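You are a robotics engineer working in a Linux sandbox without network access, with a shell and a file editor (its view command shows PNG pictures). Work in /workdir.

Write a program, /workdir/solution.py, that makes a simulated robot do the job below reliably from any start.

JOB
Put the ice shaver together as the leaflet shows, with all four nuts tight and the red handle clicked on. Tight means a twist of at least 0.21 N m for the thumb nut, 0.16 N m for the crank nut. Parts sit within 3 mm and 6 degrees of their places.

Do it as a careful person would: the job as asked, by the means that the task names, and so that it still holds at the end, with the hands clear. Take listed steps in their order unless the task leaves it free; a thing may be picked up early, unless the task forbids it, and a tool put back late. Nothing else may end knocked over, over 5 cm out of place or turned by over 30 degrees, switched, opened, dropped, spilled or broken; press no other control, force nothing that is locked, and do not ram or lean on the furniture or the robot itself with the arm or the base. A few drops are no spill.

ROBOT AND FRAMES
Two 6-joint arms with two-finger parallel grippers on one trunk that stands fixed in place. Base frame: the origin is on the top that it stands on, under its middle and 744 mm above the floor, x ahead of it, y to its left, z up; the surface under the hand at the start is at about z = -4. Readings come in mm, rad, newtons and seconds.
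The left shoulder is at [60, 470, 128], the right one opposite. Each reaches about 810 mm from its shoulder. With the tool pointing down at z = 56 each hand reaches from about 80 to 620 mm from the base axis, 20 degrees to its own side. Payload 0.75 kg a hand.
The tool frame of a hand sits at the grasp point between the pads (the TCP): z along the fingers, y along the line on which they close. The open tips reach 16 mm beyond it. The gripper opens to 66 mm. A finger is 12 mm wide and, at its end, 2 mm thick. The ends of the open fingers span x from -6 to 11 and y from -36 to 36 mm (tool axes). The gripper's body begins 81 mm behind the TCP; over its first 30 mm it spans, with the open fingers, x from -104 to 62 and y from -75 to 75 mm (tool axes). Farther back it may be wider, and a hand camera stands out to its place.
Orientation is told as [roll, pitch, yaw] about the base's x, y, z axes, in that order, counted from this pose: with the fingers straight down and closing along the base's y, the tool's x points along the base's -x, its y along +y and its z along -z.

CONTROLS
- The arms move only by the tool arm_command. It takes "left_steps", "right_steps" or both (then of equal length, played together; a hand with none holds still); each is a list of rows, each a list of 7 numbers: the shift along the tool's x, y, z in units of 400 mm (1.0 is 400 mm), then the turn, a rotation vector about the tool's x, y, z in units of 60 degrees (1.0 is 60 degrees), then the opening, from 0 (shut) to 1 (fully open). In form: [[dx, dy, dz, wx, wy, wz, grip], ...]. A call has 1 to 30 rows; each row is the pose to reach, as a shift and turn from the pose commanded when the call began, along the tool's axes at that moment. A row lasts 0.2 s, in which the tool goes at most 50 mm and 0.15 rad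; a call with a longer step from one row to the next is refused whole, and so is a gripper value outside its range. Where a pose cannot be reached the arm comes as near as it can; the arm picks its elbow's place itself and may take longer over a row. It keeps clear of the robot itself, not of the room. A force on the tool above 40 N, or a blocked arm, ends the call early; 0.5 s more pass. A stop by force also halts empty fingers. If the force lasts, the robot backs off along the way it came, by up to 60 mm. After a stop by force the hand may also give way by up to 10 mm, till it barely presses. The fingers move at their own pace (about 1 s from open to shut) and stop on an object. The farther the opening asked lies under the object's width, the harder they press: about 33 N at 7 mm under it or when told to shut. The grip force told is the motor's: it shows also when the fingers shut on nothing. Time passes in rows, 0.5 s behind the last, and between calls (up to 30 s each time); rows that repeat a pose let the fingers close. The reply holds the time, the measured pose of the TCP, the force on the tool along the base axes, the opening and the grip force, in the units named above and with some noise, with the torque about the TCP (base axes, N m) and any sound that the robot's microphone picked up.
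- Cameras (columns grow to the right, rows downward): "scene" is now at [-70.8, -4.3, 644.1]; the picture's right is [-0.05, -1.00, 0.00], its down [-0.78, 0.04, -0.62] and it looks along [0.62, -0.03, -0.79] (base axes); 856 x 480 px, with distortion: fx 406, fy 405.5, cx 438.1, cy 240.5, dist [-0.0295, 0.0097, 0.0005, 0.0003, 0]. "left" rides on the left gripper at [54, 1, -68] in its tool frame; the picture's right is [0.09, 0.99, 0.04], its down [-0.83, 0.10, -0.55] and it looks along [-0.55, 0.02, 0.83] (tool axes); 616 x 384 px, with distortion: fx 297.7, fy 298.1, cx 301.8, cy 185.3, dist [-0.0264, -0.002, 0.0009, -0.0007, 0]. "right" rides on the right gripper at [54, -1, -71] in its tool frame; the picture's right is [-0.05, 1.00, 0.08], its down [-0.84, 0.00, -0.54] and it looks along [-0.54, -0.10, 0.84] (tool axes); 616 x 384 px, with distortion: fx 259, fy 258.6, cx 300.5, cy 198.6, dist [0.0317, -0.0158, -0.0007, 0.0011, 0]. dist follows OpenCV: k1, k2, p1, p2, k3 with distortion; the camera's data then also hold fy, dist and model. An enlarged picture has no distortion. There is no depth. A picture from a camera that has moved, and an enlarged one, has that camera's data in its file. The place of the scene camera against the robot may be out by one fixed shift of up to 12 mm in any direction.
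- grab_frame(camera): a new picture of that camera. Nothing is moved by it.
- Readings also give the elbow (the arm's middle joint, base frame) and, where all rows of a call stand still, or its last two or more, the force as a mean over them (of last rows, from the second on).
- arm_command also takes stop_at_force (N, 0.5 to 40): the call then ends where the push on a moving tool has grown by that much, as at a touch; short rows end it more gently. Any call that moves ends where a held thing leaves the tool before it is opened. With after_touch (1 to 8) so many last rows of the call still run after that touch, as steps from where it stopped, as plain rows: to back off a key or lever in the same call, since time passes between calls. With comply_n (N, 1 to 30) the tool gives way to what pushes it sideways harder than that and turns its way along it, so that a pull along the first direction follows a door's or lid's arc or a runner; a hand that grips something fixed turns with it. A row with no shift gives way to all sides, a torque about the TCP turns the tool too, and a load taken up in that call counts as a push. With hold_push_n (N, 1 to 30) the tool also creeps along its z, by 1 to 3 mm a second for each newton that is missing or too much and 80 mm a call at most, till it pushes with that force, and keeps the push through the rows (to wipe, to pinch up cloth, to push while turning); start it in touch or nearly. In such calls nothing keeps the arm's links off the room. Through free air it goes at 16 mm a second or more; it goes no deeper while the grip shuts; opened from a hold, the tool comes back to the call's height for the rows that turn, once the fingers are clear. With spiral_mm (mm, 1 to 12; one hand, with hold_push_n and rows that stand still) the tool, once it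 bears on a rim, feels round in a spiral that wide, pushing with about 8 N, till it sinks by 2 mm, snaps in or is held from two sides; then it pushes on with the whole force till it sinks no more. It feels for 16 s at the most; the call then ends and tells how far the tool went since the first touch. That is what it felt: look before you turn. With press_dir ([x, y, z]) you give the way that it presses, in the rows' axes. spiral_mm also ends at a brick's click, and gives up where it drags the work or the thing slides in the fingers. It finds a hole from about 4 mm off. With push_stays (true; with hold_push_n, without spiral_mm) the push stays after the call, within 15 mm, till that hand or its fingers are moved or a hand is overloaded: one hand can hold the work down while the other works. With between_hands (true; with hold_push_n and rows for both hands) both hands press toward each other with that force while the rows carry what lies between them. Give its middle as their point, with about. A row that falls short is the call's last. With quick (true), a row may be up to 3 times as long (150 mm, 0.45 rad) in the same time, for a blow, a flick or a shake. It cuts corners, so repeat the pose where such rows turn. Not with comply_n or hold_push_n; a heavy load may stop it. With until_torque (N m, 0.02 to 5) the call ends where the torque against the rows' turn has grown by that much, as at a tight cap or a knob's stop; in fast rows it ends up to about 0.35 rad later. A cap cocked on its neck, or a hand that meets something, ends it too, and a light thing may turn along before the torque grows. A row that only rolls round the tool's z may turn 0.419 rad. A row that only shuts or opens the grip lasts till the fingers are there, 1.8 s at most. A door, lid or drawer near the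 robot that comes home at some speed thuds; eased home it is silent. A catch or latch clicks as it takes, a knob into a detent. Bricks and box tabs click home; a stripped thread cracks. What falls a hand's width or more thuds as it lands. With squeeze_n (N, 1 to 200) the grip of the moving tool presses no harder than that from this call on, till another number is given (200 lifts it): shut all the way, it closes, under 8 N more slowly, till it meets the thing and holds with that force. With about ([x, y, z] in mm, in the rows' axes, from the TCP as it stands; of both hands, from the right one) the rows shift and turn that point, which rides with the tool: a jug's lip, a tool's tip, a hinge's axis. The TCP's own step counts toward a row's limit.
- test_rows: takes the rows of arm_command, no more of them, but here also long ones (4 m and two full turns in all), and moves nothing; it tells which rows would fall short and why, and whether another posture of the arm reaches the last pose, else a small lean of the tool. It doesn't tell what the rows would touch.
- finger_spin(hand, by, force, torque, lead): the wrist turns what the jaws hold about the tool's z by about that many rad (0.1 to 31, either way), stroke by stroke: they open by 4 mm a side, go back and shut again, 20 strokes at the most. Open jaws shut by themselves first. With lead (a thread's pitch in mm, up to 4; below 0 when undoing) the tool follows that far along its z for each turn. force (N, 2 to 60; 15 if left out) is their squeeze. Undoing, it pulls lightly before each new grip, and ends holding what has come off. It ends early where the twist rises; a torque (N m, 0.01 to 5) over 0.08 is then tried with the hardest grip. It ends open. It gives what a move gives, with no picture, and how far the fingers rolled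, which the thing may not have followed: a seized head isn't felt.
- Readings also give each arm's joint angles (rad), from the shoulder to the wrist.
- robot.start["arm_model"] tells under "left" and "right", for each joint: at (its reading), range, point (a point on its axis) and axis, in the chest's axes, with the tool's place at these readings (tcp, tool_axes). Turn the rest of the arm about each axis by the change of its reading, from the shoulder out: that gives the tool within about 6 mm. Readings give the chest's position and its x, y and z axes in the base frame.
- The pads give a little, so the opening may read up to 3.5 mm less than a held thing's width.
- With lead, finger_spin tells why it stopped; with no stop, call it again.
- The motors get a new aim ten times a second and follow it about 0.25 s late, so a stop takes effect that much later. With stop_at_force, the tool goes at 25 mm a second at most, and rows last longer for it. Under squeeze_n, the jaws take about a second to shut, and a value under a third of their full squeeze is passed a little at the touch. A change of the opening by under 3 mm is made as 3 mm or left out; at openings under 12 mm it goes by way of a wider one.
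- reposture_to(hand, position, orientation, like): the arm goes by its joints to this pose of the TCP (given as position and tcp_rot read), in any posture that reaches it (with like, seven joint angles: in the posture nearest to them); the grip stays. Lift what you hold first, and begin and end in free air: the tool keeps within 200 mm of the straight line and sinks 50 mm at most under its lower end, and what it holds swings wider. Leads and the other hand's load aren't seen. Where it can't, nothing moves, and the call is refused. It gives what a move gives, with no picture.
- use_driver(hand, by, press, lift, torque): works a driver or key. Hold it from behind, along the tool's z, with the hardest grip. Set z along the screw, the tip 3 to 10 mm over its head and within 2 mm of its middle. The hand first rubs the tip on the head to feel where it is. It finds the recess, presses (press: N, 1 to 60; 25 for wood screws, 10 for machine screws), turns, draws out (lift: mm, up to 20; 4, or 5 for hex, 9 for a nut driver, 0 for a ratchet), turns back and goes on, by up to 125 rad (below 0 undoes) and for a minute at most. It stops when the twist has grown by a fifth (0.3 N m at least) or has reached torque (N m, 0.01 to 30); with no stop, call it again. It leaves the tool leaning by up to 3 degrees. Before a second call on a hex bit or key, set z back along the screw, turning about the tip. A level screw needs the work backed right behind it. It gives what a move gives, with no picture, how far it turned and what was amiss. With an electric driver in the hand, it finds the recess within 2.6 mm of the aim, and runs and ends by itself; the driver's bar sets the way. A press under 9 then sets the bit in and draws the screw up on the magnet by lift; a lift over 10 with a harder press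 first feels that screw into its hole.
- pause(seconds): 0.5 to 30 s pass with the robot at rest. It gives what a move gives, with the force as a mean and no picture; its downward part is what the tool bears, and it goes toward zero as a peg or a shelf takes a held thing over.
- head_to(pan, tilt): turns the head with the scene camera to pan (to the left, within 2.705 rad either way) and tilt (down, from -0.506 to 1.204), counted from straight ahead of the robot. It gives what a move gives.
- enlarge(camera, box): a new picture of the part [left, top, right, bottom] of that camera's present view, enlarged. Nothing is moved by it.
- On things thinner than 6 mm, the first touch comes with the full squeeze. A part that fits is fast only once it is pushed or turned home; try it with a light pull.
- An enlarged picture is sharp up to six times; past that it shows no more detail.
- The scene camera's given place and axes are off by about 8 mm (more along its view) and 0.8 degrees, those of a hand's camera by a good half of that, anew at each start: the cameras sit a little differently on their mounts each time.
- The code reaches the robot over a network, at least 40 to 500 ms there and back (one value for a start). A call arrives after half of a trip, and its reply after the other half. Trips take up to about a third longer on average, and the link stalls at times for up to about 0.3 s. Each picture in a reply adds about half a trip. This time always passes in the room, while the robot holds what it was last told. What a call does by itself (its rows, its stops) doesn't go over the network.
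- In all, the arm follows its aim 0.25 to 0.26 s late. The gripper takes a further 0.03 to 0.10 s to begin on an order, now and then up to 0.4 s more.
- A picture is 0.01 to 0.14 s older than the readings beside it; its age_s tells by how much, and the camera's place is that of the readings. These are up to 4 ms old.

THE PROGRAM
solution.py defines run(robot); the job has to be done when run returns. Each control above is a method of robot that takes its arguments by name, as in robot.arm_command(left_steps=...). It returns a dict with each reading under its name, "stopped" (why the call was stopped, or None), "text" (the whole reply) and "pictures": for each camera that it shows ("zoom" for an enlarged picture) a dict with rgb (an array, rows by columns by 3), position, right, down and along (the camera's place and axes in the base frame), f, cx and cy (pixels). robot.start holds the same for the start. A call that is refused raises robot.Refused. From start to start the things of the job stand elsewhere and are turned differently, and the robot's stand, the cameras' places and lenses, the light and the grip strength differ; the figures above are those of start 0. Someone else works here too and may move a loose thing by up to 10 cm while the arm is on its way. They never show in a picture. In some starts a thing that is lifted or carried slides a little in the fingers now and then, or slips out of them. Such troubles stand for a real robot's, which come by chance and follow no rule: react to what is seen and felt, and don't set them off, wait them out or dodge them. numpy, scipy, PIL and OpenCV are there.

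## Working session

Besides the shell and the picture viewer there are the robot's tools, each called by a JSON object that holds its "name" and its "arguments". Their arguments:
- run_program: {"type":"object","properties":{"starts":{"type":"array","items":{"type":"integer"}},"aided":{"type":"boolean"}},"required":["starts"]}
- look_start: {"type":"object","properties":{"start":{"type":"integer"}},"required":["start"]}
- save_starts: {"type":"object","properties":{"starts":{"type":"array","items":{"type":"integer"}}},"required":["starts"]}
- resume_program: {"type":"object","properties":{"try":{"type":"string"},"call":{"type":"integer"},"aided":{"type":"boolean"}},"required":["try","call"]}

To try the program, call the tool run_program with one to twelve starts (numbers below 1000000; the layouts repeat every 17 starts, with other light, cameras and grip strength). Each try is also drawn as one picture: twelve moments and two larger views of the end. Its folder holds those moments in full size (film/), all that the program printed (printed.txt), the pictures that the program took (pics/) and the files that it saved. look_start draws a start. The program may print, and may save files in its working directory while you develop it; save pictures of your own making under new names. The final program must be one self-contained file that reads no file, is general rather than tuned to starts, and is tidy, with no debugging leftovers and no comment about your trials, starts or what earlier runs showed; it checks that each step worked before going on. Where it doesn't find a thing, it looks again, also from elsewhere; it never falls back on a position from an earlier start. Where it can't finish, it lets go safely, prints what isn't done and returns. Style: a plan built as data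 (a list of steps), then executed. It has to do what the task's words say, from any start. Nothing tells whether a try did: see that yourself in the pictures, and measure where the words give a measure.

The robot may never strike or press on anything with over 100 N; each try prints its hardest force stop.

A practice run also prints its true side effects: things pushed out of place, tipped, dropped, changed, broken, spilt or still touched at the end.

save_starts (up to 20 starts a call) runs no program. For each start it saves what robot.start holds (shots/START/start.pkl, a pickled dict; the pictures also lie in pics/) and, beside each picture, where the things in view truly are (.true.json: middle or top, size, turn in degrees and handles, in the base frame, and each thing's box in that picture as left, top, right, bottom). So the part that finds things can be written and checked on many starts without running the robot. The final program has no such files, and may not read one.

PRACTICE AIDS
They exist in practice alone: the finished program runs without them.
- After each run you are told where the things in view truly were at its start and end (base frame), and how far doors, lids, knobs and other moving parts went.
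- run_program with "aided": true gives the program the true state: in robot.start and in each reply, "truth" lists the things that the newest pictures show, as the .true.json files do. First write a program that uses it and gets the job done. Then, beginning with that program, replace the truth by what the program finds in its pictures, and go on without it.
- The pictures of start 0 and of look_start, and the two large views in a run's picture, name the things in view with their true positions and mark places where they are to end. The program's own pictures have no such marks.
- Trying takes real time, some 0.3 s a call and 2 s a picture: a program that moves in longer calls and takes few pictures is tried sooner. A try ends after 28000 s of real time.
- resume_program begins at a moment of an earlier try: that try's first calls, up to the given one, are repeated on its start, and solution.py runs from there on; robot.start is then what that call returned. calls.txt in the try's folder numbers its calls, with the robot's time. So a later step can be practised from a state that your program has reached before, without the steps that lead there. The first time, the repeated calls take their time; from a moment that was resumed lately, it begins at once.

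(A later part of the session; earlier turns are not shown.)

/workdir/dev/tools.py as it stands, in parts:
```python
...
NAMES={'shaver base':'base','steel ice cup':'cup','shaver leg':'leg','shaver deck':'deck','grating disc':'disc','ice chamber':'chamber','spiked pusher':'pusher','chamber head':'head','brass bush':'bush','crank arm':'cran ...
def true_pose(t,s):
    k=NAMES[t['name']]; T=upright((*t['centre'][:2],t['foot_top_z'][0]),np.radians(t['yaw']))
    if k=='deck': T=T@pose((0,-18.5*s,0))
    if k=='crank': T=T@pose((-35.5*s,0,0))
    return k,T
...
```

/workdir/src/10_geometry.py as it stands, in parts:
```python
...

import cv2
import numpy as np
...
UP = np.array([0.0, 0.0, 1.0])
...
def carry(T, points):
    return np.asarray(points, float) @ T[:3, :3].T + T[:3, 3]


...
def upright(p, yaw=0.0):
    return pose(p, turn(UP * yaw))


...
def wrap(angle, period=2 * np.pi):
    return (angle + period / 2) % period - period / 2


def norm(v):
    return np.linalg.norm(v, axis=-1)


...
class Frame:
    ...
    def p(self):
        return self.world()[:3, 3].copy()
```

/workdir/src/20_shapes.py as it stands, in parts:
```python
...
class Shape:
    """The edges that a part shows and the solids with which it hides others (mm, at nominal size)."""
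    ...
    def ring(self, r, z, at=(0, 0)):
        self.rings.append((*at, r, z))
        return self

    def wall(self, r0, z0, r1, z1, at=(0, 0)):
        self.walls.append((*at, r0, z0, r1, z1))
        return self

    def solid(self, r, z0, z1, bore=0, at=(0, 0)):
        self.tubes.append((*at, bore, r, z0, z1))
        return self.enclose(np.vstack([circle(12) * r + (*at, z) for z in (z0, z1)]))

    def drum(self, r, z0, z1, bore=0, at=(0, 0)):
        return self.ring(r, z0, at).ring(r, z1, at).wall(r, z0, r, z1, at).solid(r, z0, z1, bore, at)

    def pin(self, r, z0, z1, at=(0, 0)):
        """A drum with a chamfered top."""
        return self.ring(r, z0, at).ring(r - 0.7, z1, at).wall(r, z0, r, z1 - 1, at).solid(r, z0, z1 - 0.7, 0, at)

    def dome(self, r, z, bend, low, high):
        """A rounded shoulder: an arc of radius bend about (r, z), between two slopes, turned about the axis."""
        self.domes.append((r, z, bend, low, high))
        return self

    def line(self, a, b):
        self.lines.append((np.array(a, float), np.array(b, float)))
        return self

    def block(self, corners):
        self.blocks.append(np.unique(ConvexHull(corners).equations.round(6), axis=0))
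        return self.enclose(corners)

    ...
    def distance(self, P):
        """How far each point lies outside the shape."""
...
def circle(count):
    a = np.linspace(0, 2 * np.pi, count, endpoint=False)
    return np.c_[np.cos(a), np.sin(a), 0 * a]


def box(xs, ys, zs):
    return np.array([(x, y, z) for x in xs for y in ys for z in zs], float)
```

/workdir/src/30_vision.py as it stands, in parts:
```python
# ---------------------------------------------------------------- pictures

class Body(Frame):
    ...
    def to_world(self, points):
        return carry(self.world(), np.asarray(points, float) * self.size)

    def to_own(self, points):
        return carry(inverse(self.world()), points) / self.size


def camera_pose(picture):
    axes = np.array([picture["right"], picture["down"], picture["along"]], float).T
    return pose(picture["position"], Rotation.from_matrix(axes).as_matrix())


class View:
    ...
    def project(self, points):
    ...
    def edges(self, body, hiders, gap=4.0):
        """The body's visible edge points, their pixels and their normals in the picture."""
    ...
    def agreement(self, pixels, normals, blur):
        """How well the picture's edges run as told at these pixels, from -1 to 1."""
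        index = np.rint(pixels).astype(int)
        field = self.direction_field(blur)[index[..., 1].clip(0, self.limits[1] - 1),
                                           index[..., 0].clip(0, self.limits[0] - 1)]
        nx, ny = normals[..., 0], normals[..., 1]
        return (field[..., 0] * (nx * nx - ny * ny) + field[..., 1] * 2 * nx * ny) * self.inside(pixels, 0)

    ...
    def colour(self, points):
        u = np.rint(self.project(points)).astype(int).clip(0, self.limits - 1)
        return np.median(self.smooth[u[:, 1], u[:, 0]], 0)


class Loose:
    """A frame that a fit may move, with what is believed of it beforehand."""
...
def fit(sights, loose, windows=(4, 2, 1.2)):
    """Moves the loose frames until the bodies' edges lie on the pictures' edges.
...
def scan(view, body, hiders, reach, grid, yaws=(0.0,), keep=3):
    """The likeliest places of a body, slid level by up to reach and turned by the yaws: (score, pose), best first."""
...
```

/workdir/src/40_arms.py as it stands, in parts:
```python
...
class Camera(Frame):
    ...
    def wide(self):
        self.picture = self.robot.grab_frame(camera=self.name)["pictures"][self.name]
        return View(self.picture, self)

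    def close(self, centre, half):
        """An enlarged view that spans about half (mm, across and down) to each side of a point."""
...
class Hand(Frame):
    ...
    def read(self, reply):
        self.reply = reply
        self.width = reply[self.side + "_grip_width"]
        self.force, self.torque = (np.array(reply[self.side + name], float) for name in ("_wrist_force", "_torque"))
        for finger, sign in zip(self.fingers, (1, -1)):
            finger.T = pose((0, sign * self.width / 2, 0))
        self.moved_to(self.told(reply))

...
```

View /workdir/dev/a.png

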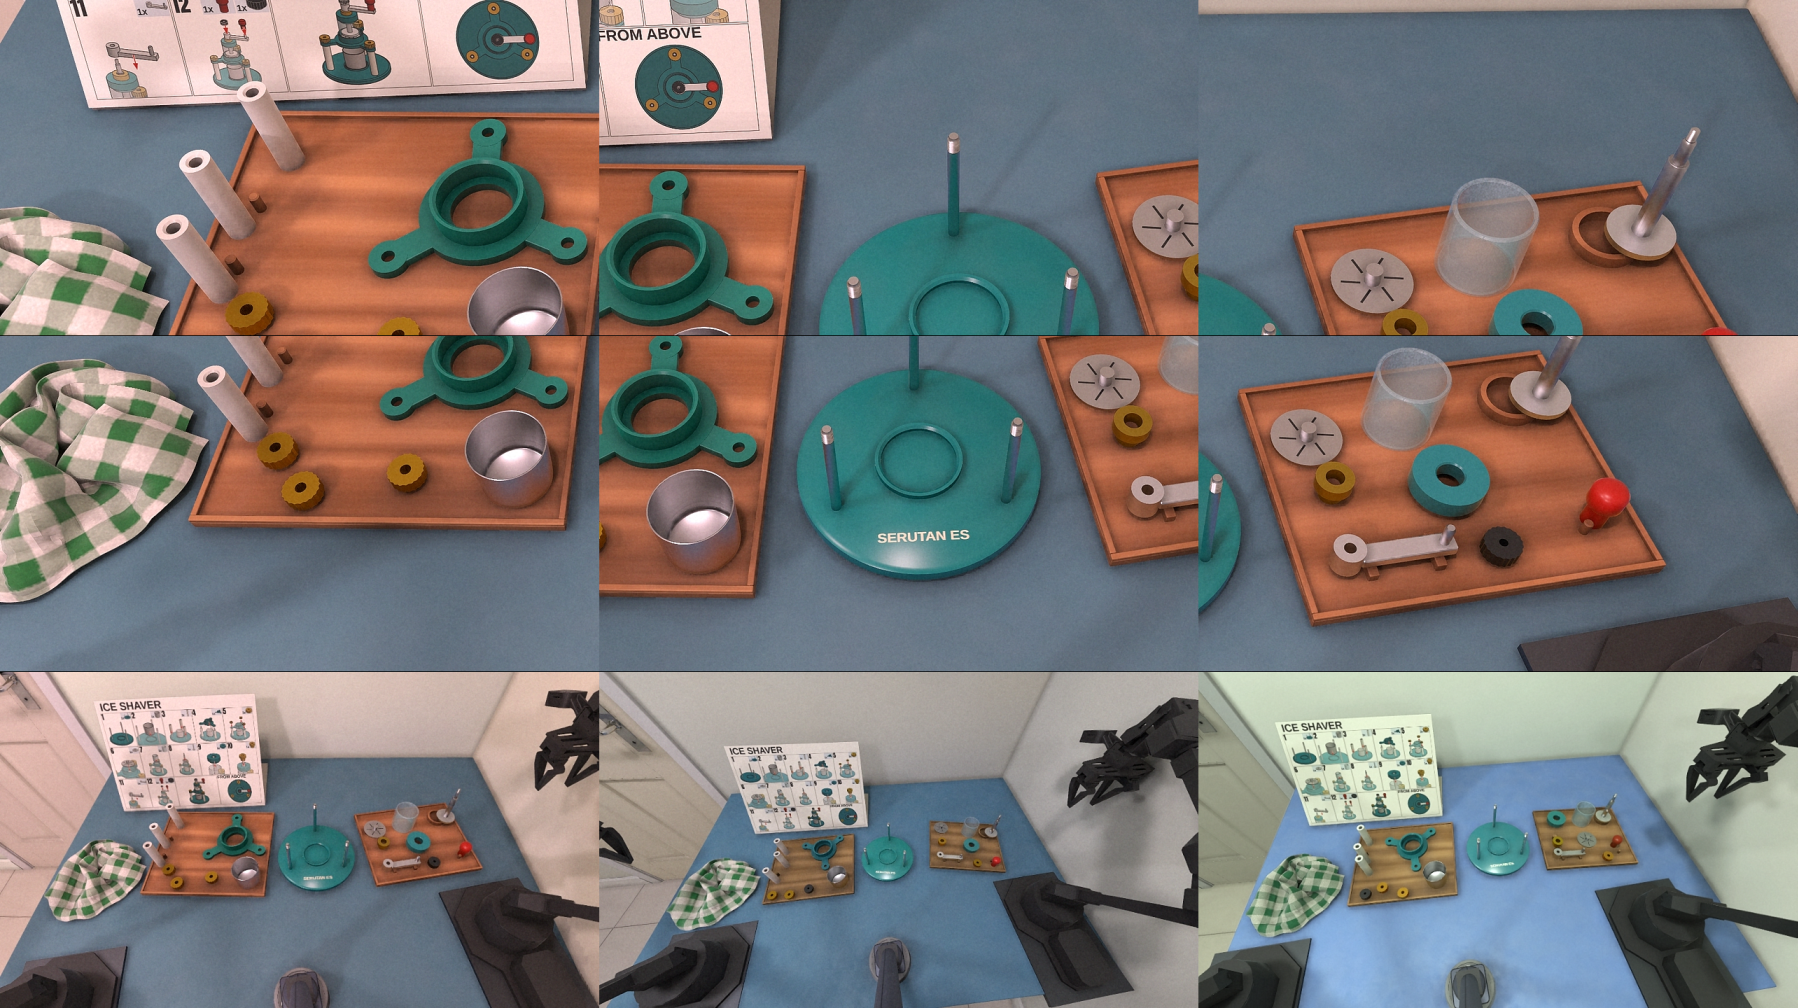

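```bash
cd /workdir; cat > src/25_parts.py <<'E'
# ---------------------------------------------------------------- the parts (mm, at nominal size)

ROD_CIRCLE = 74.0
ROD_ANGLES = np.radians([90, 210, 330])
RODS = [(ROD_CIRCLE * np.cos(a), ROD_CIRCLE * np.sin(a)) for a in ROD_ANGLES]
PIN = (75.0, 0.0)
TRAY = 8.0


def base_shape():
    shape = Shape().solid(94, 0, 12).solid(91, 0, 15).dome(91.1, 11, 4, -0.1, 1.5)
    shape.drum(34, 15, 20, 30.5).ring(29.5, 18).ring(29.5, 15).solid(31, 14, 18, 29.5)
    for at in RODS:
        shape.wall(3.9, 15, 3.9, 115, at).solid(3.9, 12, 116, 0, at)
        shape.ring(3.9, 15, at).ring(3.9, 104.3, at).ring(2.95, 116.8, at)
    return shape


def deck_shape():
    shape = Shape().drum(46, 0, 8, 23).ring(23, 8).ring(23, 0).drum(34, 8, 26, 29.7).ring(31.5, 26).ring(29.7, 8)
    for a, at in zip(ROD_ANGLES, RODS):
        T = upright((0, 0, 0), a)
        shape.drum(14, 0, 8, 4.7, at).ring(4.7, 8, at).block(carry(T, box((40, 66), (-11, 11), (0, 8.6))))
        for y in (-11, 11):
            for z in (0, 8):
                shape.line(*carry(T, [(45, y, z), (65, y, z)]))
    return shape


def crank_shape():
    shape = Shape().drum(12, 0, 20, 4.5).ring(4.4, 20).pin(3.3, 10, 28, PIN).block(box((10, 83), (-7, 7), (2, 10)))
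    for y, z in ((6.8, 2.3), (6.8, 9.8)):
        shape.line((11, -y, z), (82, -y, z)).line((11, y, z), (82, y, z)).line((76 + y, -6, z), (76 + y, 6, z))
    return shape


def cup_shape():
    shape = Shape().ring(30.2, 52).ring(29.4, 52).wall(28.2, 2, 30.2, 52).dome(26.2, 2, 2, -1.5, 0)
    return shape.solid(27, 0, 1.5).solid(28.2, 1, 20, 27.5).solid(28.9, 19, 37, 28.2).solid(29.6, 36, 52, 28.95)


def chamber_shape():
    return Shape(opaque=False).ring(28.7, 2).ring(29, 61.6).ring(25.2, 61.5).wall(29, 2, 29, 62).solid(29, 0, 62, 25.3)


def handle_shape():
    shape = Shape().ring(8.8, 0).wall(8.8, 0, 8.8, 22).solid(8.8, 0, 40).solid(12, 26, 38)
    return shape.dome(3, 32.9, 10.5, 0, 1.3).dome(7.4, 26.5, 6, -1.1, 0)


def nut_shape(bore):
    return Shape().drum(13.8, 0, 15, bore).ring(bore, 15)


SHAPES = {
    "base": base_shape(),
    "cup": cup_shape(),
    "leg": Shape().drum(10, 0, 80, 4.5).ring(4.5, 78.5),
    "deck": deck_shape(),
    "thumb nut": nut_shape(4.25),
    "disc": Shape().drum(29, 0, 3).drum(5.95, 3, 15.1),
    "chamber": chamber_shape(),
    "pusher": Shape().drum(24.25, 7.9, 13.4).pin(7, 13.4, 84).pin(4.35, 84, 101.7).pin(2.8, 101.7, 112.8),
    "head": Shape().drum(29, 6.7, 22, 10).drum(24.8, 1.8, 6.7, 10).ring(11.5, 22).ring(10.3, 20.5),
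    "bush": Shape().drum(15, 13, 23, 7.3).drum(9.9, 1, 13, 7.3).ring(7.3, 23),
    "crank": crank_shape(),
    "crank nut": nut_shape(3.25),
    "handle": handle_shape(),
}

Looks = namedtuple("Looks", "count colour patch level period")
LOOKS = {
    "base": Looks(1, "teal", (55, 15), 0, 120),
    "cup": Looks(1, None, (0, 0), TRAY, 0),
    "leg": Looks(3, "pale", (8, 80), TRAY, 0),
    "deck": Looks(1, "teal", (40, 8), TRAY, 120),
    "thumb nut": Looks(3, "yellow", (10, 15), TRAY, 0),
    "disc": Looks(1, "pale", (25, 3), TRAY, 0),
    "chamber": Looks(1, None, (0, 0), TRAY, 0),
    "pusher": Looks(1, "pale", (18, 13), TRAY + 3, 0),
    "head": Looks(1, "teal", (20, 22), TRAY, 0),
    "bush": Looks(1, "yellow", (11, 23), TRAY, 0),
    "crank": Looks(1, "pale", (8, 20), TRAY + 7, 360),
    "crank nut": Looks(1, "black", (10, 15), TRAY, 0),
    "handle": Looks(1, "red", (8, 32), TRAY, 0),
}


E
cat > src/50_bench.py <<'E'
# ---------------------------------------------------------------- the bench

def is_coloured(rgb, name):
    hue, saturation, value = cv2.cvtColor(np.float32([[rgb]]) / 255, cv2.COLOR_RGB2HSV)[0, 0]
    return {
        None: True,
        "teal": 125 < hue < 215 and saturation > 0.25,
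        "yellow": 22 < hue < 85 and saturation > 0.3,
        "red": abs(wrap(hue, 360)) < 25 and saturation > 0.45,
        "pale": saturation < 0.38 and value > 0.3,
        "black": saturation < 0.45 and value < 0.42,
    }[name]


class Part(Body):
    def __init__(self, kind, T, size):
        super().__init__(SHAPES[kind], T, size)
        self.kind, self.looks = kind, LOOKS[kind]
        self.fitted = False

    def looks_right(self, view):
        radius, height = self.looks.patch
        return is_coloured(view.colour(self.to_world(circle(12) * radius + UP * height)), self.looks.colour)

    def gap(self, points):
        return self.size * self.shape.distance(self.to_own(points)).min()

    def overlaps(self, other):
        return (norm(self.p - other.p) < 15 or self.gap(other.to_world(other.shape.corners)) < -1.5
                or other.gap(self.to_world(self.shape.corners)) < -1.5)

    def sliding(self, spread, lift=0.05):
        """This part as a loose frame that stays on its face."""
        return Loose(self, [spread, spread, lift, 1e-4, 1e-4, spread / 50 if self.looks.period else 1e-4])


class Bench:
    """What is known of the table and of the parts on it, in the frame of the levelled scene camera."""

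    GAZE = {"pan": -0.17, "tilt": 0.94}
    AREA = np.array([(170, -540), (530, 400)])

    def __init__(self, robot):
        self.robot = robot
        self.head = Camera(robot, "scene", camera_pose(robot.start["pictures"]["scene"]))
        self.size, self.table = 1.0, -4.0
        self.parts = []

    def search(self, kind, views, area, size, level, hiders=()):
        """Places in an area at which the views show a part of this kind: (score, part), best first."""
        probe = Part(kind, np.eye(4), size)
        grid = 4.0 if probe.looks.period else 2.5
        yaws = np.radians(np.arange(0, probe.looks.period or 1, 6.0))
        counts = np.ceil((area[1] - area[0]) / 80)
        cell = (area[1] - area[0]) / counts
        peaks = []
        for index in np.ndindex(*counts.astype(int)):
            probe.T = upright((*(area[0] + cell * np.add(index, 0.5)), self.table + level * size))
            peaks += scan(best_view(views, probe.middle), probe, [probe], cell / 2, grid, yaws, 2)
        found = []
        for _, T in sorted(peaks, key=lambda peak: -peak[0])[:8 + 4 * probe.looks.count]:
            part = Part(kind, T, size)
            view = best_view(views, part.middle)
            fit([(view, [part], [part, *hiders])], [part.sliding(4, 4)], (5, 3, 2))
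            found.append((likeness(view, part, hiders) * (1.0 if part.looks_right(view) else 0.4), part))
        return sorted(found, key=lambda item: -item[0])

    def rescale(self, factor):
        """Grows the whole scene about the camera, which leaves its pictures as they are."""
        eye = self.head.p
        self.size *= factor
        self.table = eye[2] + factor * (self.table - eye[2])
        for part in self.parts:
            part.T[:3, 3] = eye + factor * (part.p - eye)
            part.size = self.size

    def level(self, views, told):
        """Fits the camera's lean and the parts' size, given that the parts stand on a level table."""
        for part in self.parts:
            ray = part.p - self.head.p
            part.T[:3, 3] += ray * (self.table + part.looks.level * self.size - part.p[2]) / ray[2]
        loose = [Loose(self.head, [25] * 3 + [0.015] * 3, told)] + [part.sliding(20, 0.3) for part in self.parts]
        fit([(view, self.parts, self.parts) for view in views], loose, (5, 3, 2, 1.5))
        shift = told[:3, 3] - self.head.p
        for frame in [self.head] + self.parts:
            frame.T[:3, 3] += shift
        table, self.table = self.table, self.table + shift[2]
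        self.rescale((table - told[2, 3]) / (self.table - told[2, 3]))

    def gather(self, kinds, views):
        """Adds the missing parts of these kinds, the plainest first."""
        found = []
        for kind in kinds:
            if self.missing(kind):
                found += self.search(kind, views, self.AREA, self.size, LOOKS[kind].level, self.parts)
        for score, part in sorted(found, key=lambda item: -item[0]):
            taken = score > 0.2 and self.missing(part.kind) and not any(part.overlaps(other) for other in self.parts)
            DEBUG.append((score, part, taken))
            if taken:
                self.parts.append(part)

    def missing(self, kind):
        return LOOKS[kind].count - sum(part.kind == kind for part in self.parts)

    def survey(self):
        self.robot.head_to(**self.GAZE)
        self.head.wide()
        told = camera_pose(self.head.picture)
        self.head.T, self.parts = told.copy(), []
        views = [self.head.close(np.array([x, y, 0.0]), (230, 130)) for x in (300, 480) for y in (250, -70, -390)]
        middle = np.array([(230, -220), (460, 80)])
        _, base = max((self.search("base", views, middle, size, 0)[0] for size in (0.95, 1.0, 1.06)), key=lambda item: item[0])
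        DEBUG.append((_, base, True))
        self.parts, self.size = [base], base.size
        self.level(views, told)
        for kinds in (["deck", "head", "disc"], list(LOOKS)):
            self.gather(kinds, views)
            self.level(views, told)
        self.views = views
DEBUG=[]


def best_view(views, point):
    return min(views, key=lambda view: (np.abs(view.project(point) - view.limits / 2) - view.limits / 2).max())


def likeness(view, part, hiders):
    """How well the picture bears a part out: near 0 for nothing there, over 0.3 for the part."""
    _, pixels, normals, _ = view.edges(part, [part, *hiders], 3.0)
    return view.agreement(pixels, normals, 0.7).sum() / (len(pixels) + 10)


E
cat > dev/sv.py <<'E'
exec(open('/workdir/dev/tools.py').read())
import json
class Fake:
    def __init__(s,D): s.D=D; s.start=D['start']; s.i=0
    def head_to(s,**k): pass
    def grab_frame(s,camera): return {'pictures':{'scene':s.D['wide']}}
    def enlarge(s,camera,box): s.i+=1; return {'pictures':{'zoom':s.D['tiles'][s.i-1]}}
for a in sys.argv[1:]:
    i=int(a); DEBUG.clear(); t=time.time()
    B=Bench(Fake(pickle.load(open(f'runs/008_start{i}/log.pkl','rb')))); B.survey()
    T=json.load(open(glob.glob(f'shots/{i}/pics/*scene*.true.json')[0]))['things']; s=T[0]['size'][2]/117
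    tp=[true_pose(t,s) for t in T if t['name'] in NAMES]
    A=np.array([[min((p for p in B.parts if p.kind==k),key=lambda p:norm(p.p-X[:3,3]-B.parts[0].p+tp[0][1][:3,3]),default=B.parts[0]).p,X[:3,3]] for k,X in tp]); A-=A.mean(0)
    R=Rotation.align_vectors(A[:,1],A[:,0])[0]; k=norm(A[:,1]).sum()/norm(A[:,0]).sum(); e=norm(R.apply(A[:,0])*k-A[:,1])
    print(i,'t %.0f'%(time.time()-t),'n',len(B.parts),'s %.3f %.3f true %.3f'%(B.size,B.size*k,s),'rot',R.as_rotvec()*57.3,'err %.1f'%e.max(),tp[e.argmax()][0])
    print('   ',' '.join('%s %.2f/%.2f'%(k[:7],min([d[0] for d in DEBUG if d[1].kind==k and d[2]],default=0),max([d[0] for d in DEBUG if d[1].kind==k and not d[2] and not any(p.kind==k and norm(p.middle-d[1].middle)<12 for p in B.parts)],default=0)) for k in LOOKS))
E
(python3 dev/sv.py 0 1 2 > /tmp/a.txt &  python3 dev/sv.py 3 4 5; wait; cat /tmp/a.txt)
```

```text
Traceback (most recent call last):
  File "/workdir/dev/sv.py", line 1, in <module>
    exec(open('/workdir/dev/tools.py').read())
    ~~~~^^^^^^^^^^^^^^^^^^^^^^^^^^^^^^^^^^^^^^
  File "<string>", line 2, in <module>
  File "/workdir/src/25_parts.py", line 71, in <module>
    Looks = namedtuple("Looks", "count colour patch level period")
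            ^^^^^^^^^^
NameError: name 'namedtuple' is not defined
Traceback (most recent call last):
  File "/workdir/dev/sv.py", line 1, in <module>
    exec(open('/workdir/dev/tools.py').read())
    ~~~~^^^^^^^^^^^^^^^^^^^^^^^^^^^^^^^^^^^^^^
  File "<string>", line 2, in <module>
  File "/workdir/src/25_parts.py", line 71, in <module>
    Looks = namedtuple("Looks", "count colour patch level period")
            ^^^^^^^^^^
NameError: name 'namedtuple' is not defined
```

```bash
cd /workdir; sed -i 's/^import cv2$/from collections import namedtuple\n\nimport cv2/' src/10_geometry.py; export OMP_NUM_THREADS=1 OPENBLAS_NUM_THREADS=1; (python3 dev/sv.py 0 1 2 > /tmp/a.txt &  python3 dev/sv.py 3 4 5; wait; cat /tmp/a.txt)
```

```text
3 t 27 n 17 s 1.100 1.072 true 1.077 rot [ 0.   -0.01  0.5 ] err 0.9 base
    base 0.64/0.00 cup 0.61/0.50 leg 0.51/0.36 deck 0.70/0.49 thumb n 0.59/0.38 disc 0.61/0.38 chamber 0.61/0.42 pusher 0.59/0.32 head 0.75/0.45 bush 0.67/0.40 crank 0.63/0.24 crank n 0.61/0.24 handle 0.57/0.14
4 t 26 n 17 s 0.942 0.936 true 0.940 rot [-0.02 -0.02 -0.21] err 0.9 crank
    base 0.61/0.00 cup 0.61/0.53 leg 0.68/0.32 deck 0.71/0.49 thumb n 0.58/0.40 disc 0.60/0.40 chamber 0.58/0.40 pusher 0.60/0.19 head 0.72/0.46 bush 0.70/0.40 crank 0.63/0.33 crank n 0.63/0.23 handle 0.58/0.20
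5 t 28 n 17 s 0.956 0.945 true 0.949 rot [-0.01  0.   -0.14] err 1.1 pusher
    base 0.66/0.00 cup 0.65/0.59 leg 0.74/0.27 deck 0.69/0.61 thumb n 0.61/0.39 disc 0.62/0.40 chamber 0.63/0.35 pusher 0.58/0.22 head 0.73/0.45 bush 0.65/0.41 crank 0.63/0.27 crank n 0.62/0.24 handle 0.58/0.14
0 t 28 n 17 s 0.964 0.970 true 0.974 rot [-0.    0.03  1.23] err 1.2 cup
    base 0.59/0.00 cup 0.62/0.58 leg 0.46/0.37 deck 0.73/0.62 thumb n 0.62/0.39 disc 0.62/0.51 chamber 0.60/0.36 pusher 0.59/0.33 head 0.72/0.47 bush 0.66/0.45 crank 0.64/0.11 crank n 0.63/0.25 handle 0.56/0.15
1 t 26 n 17 s 1.072 1.070 true 1.068 rot [-0.03 -0.06  0.07] err 1.0 pusher
    base 0.69/0.00 cup 0.58/0.54 leg 0.52/0.40 deck 0.70/0.44 thumb n 0.57/0.38 disc 0.61/0.41 chamber 0.64/0.42 pusher 0.63/0.41 head 0.73/0.45 bush 0.70/0.35 crank 0.59/0.42 crank n 0.62/0.23 handle 0.57/0.15
2 t 30 n 17 s 1.019 1.041 true 1.043 rot [-0.01 -0.06 -0.61] err 1.4 chamber
    base 0.65/0.00 cup 0.60/0.54 leg 0.65/0.24 deck 0.70/0.47 thumb n 0.59/0.36 disc 0.61/0.36 chamber 0.62/0.39 pusher 0.58/0.18 head 0.72/0.42 bush 0.64/0.38 crank 0.59/0.12 crank n 0.61/0.22 handle 0.52/0.26
```

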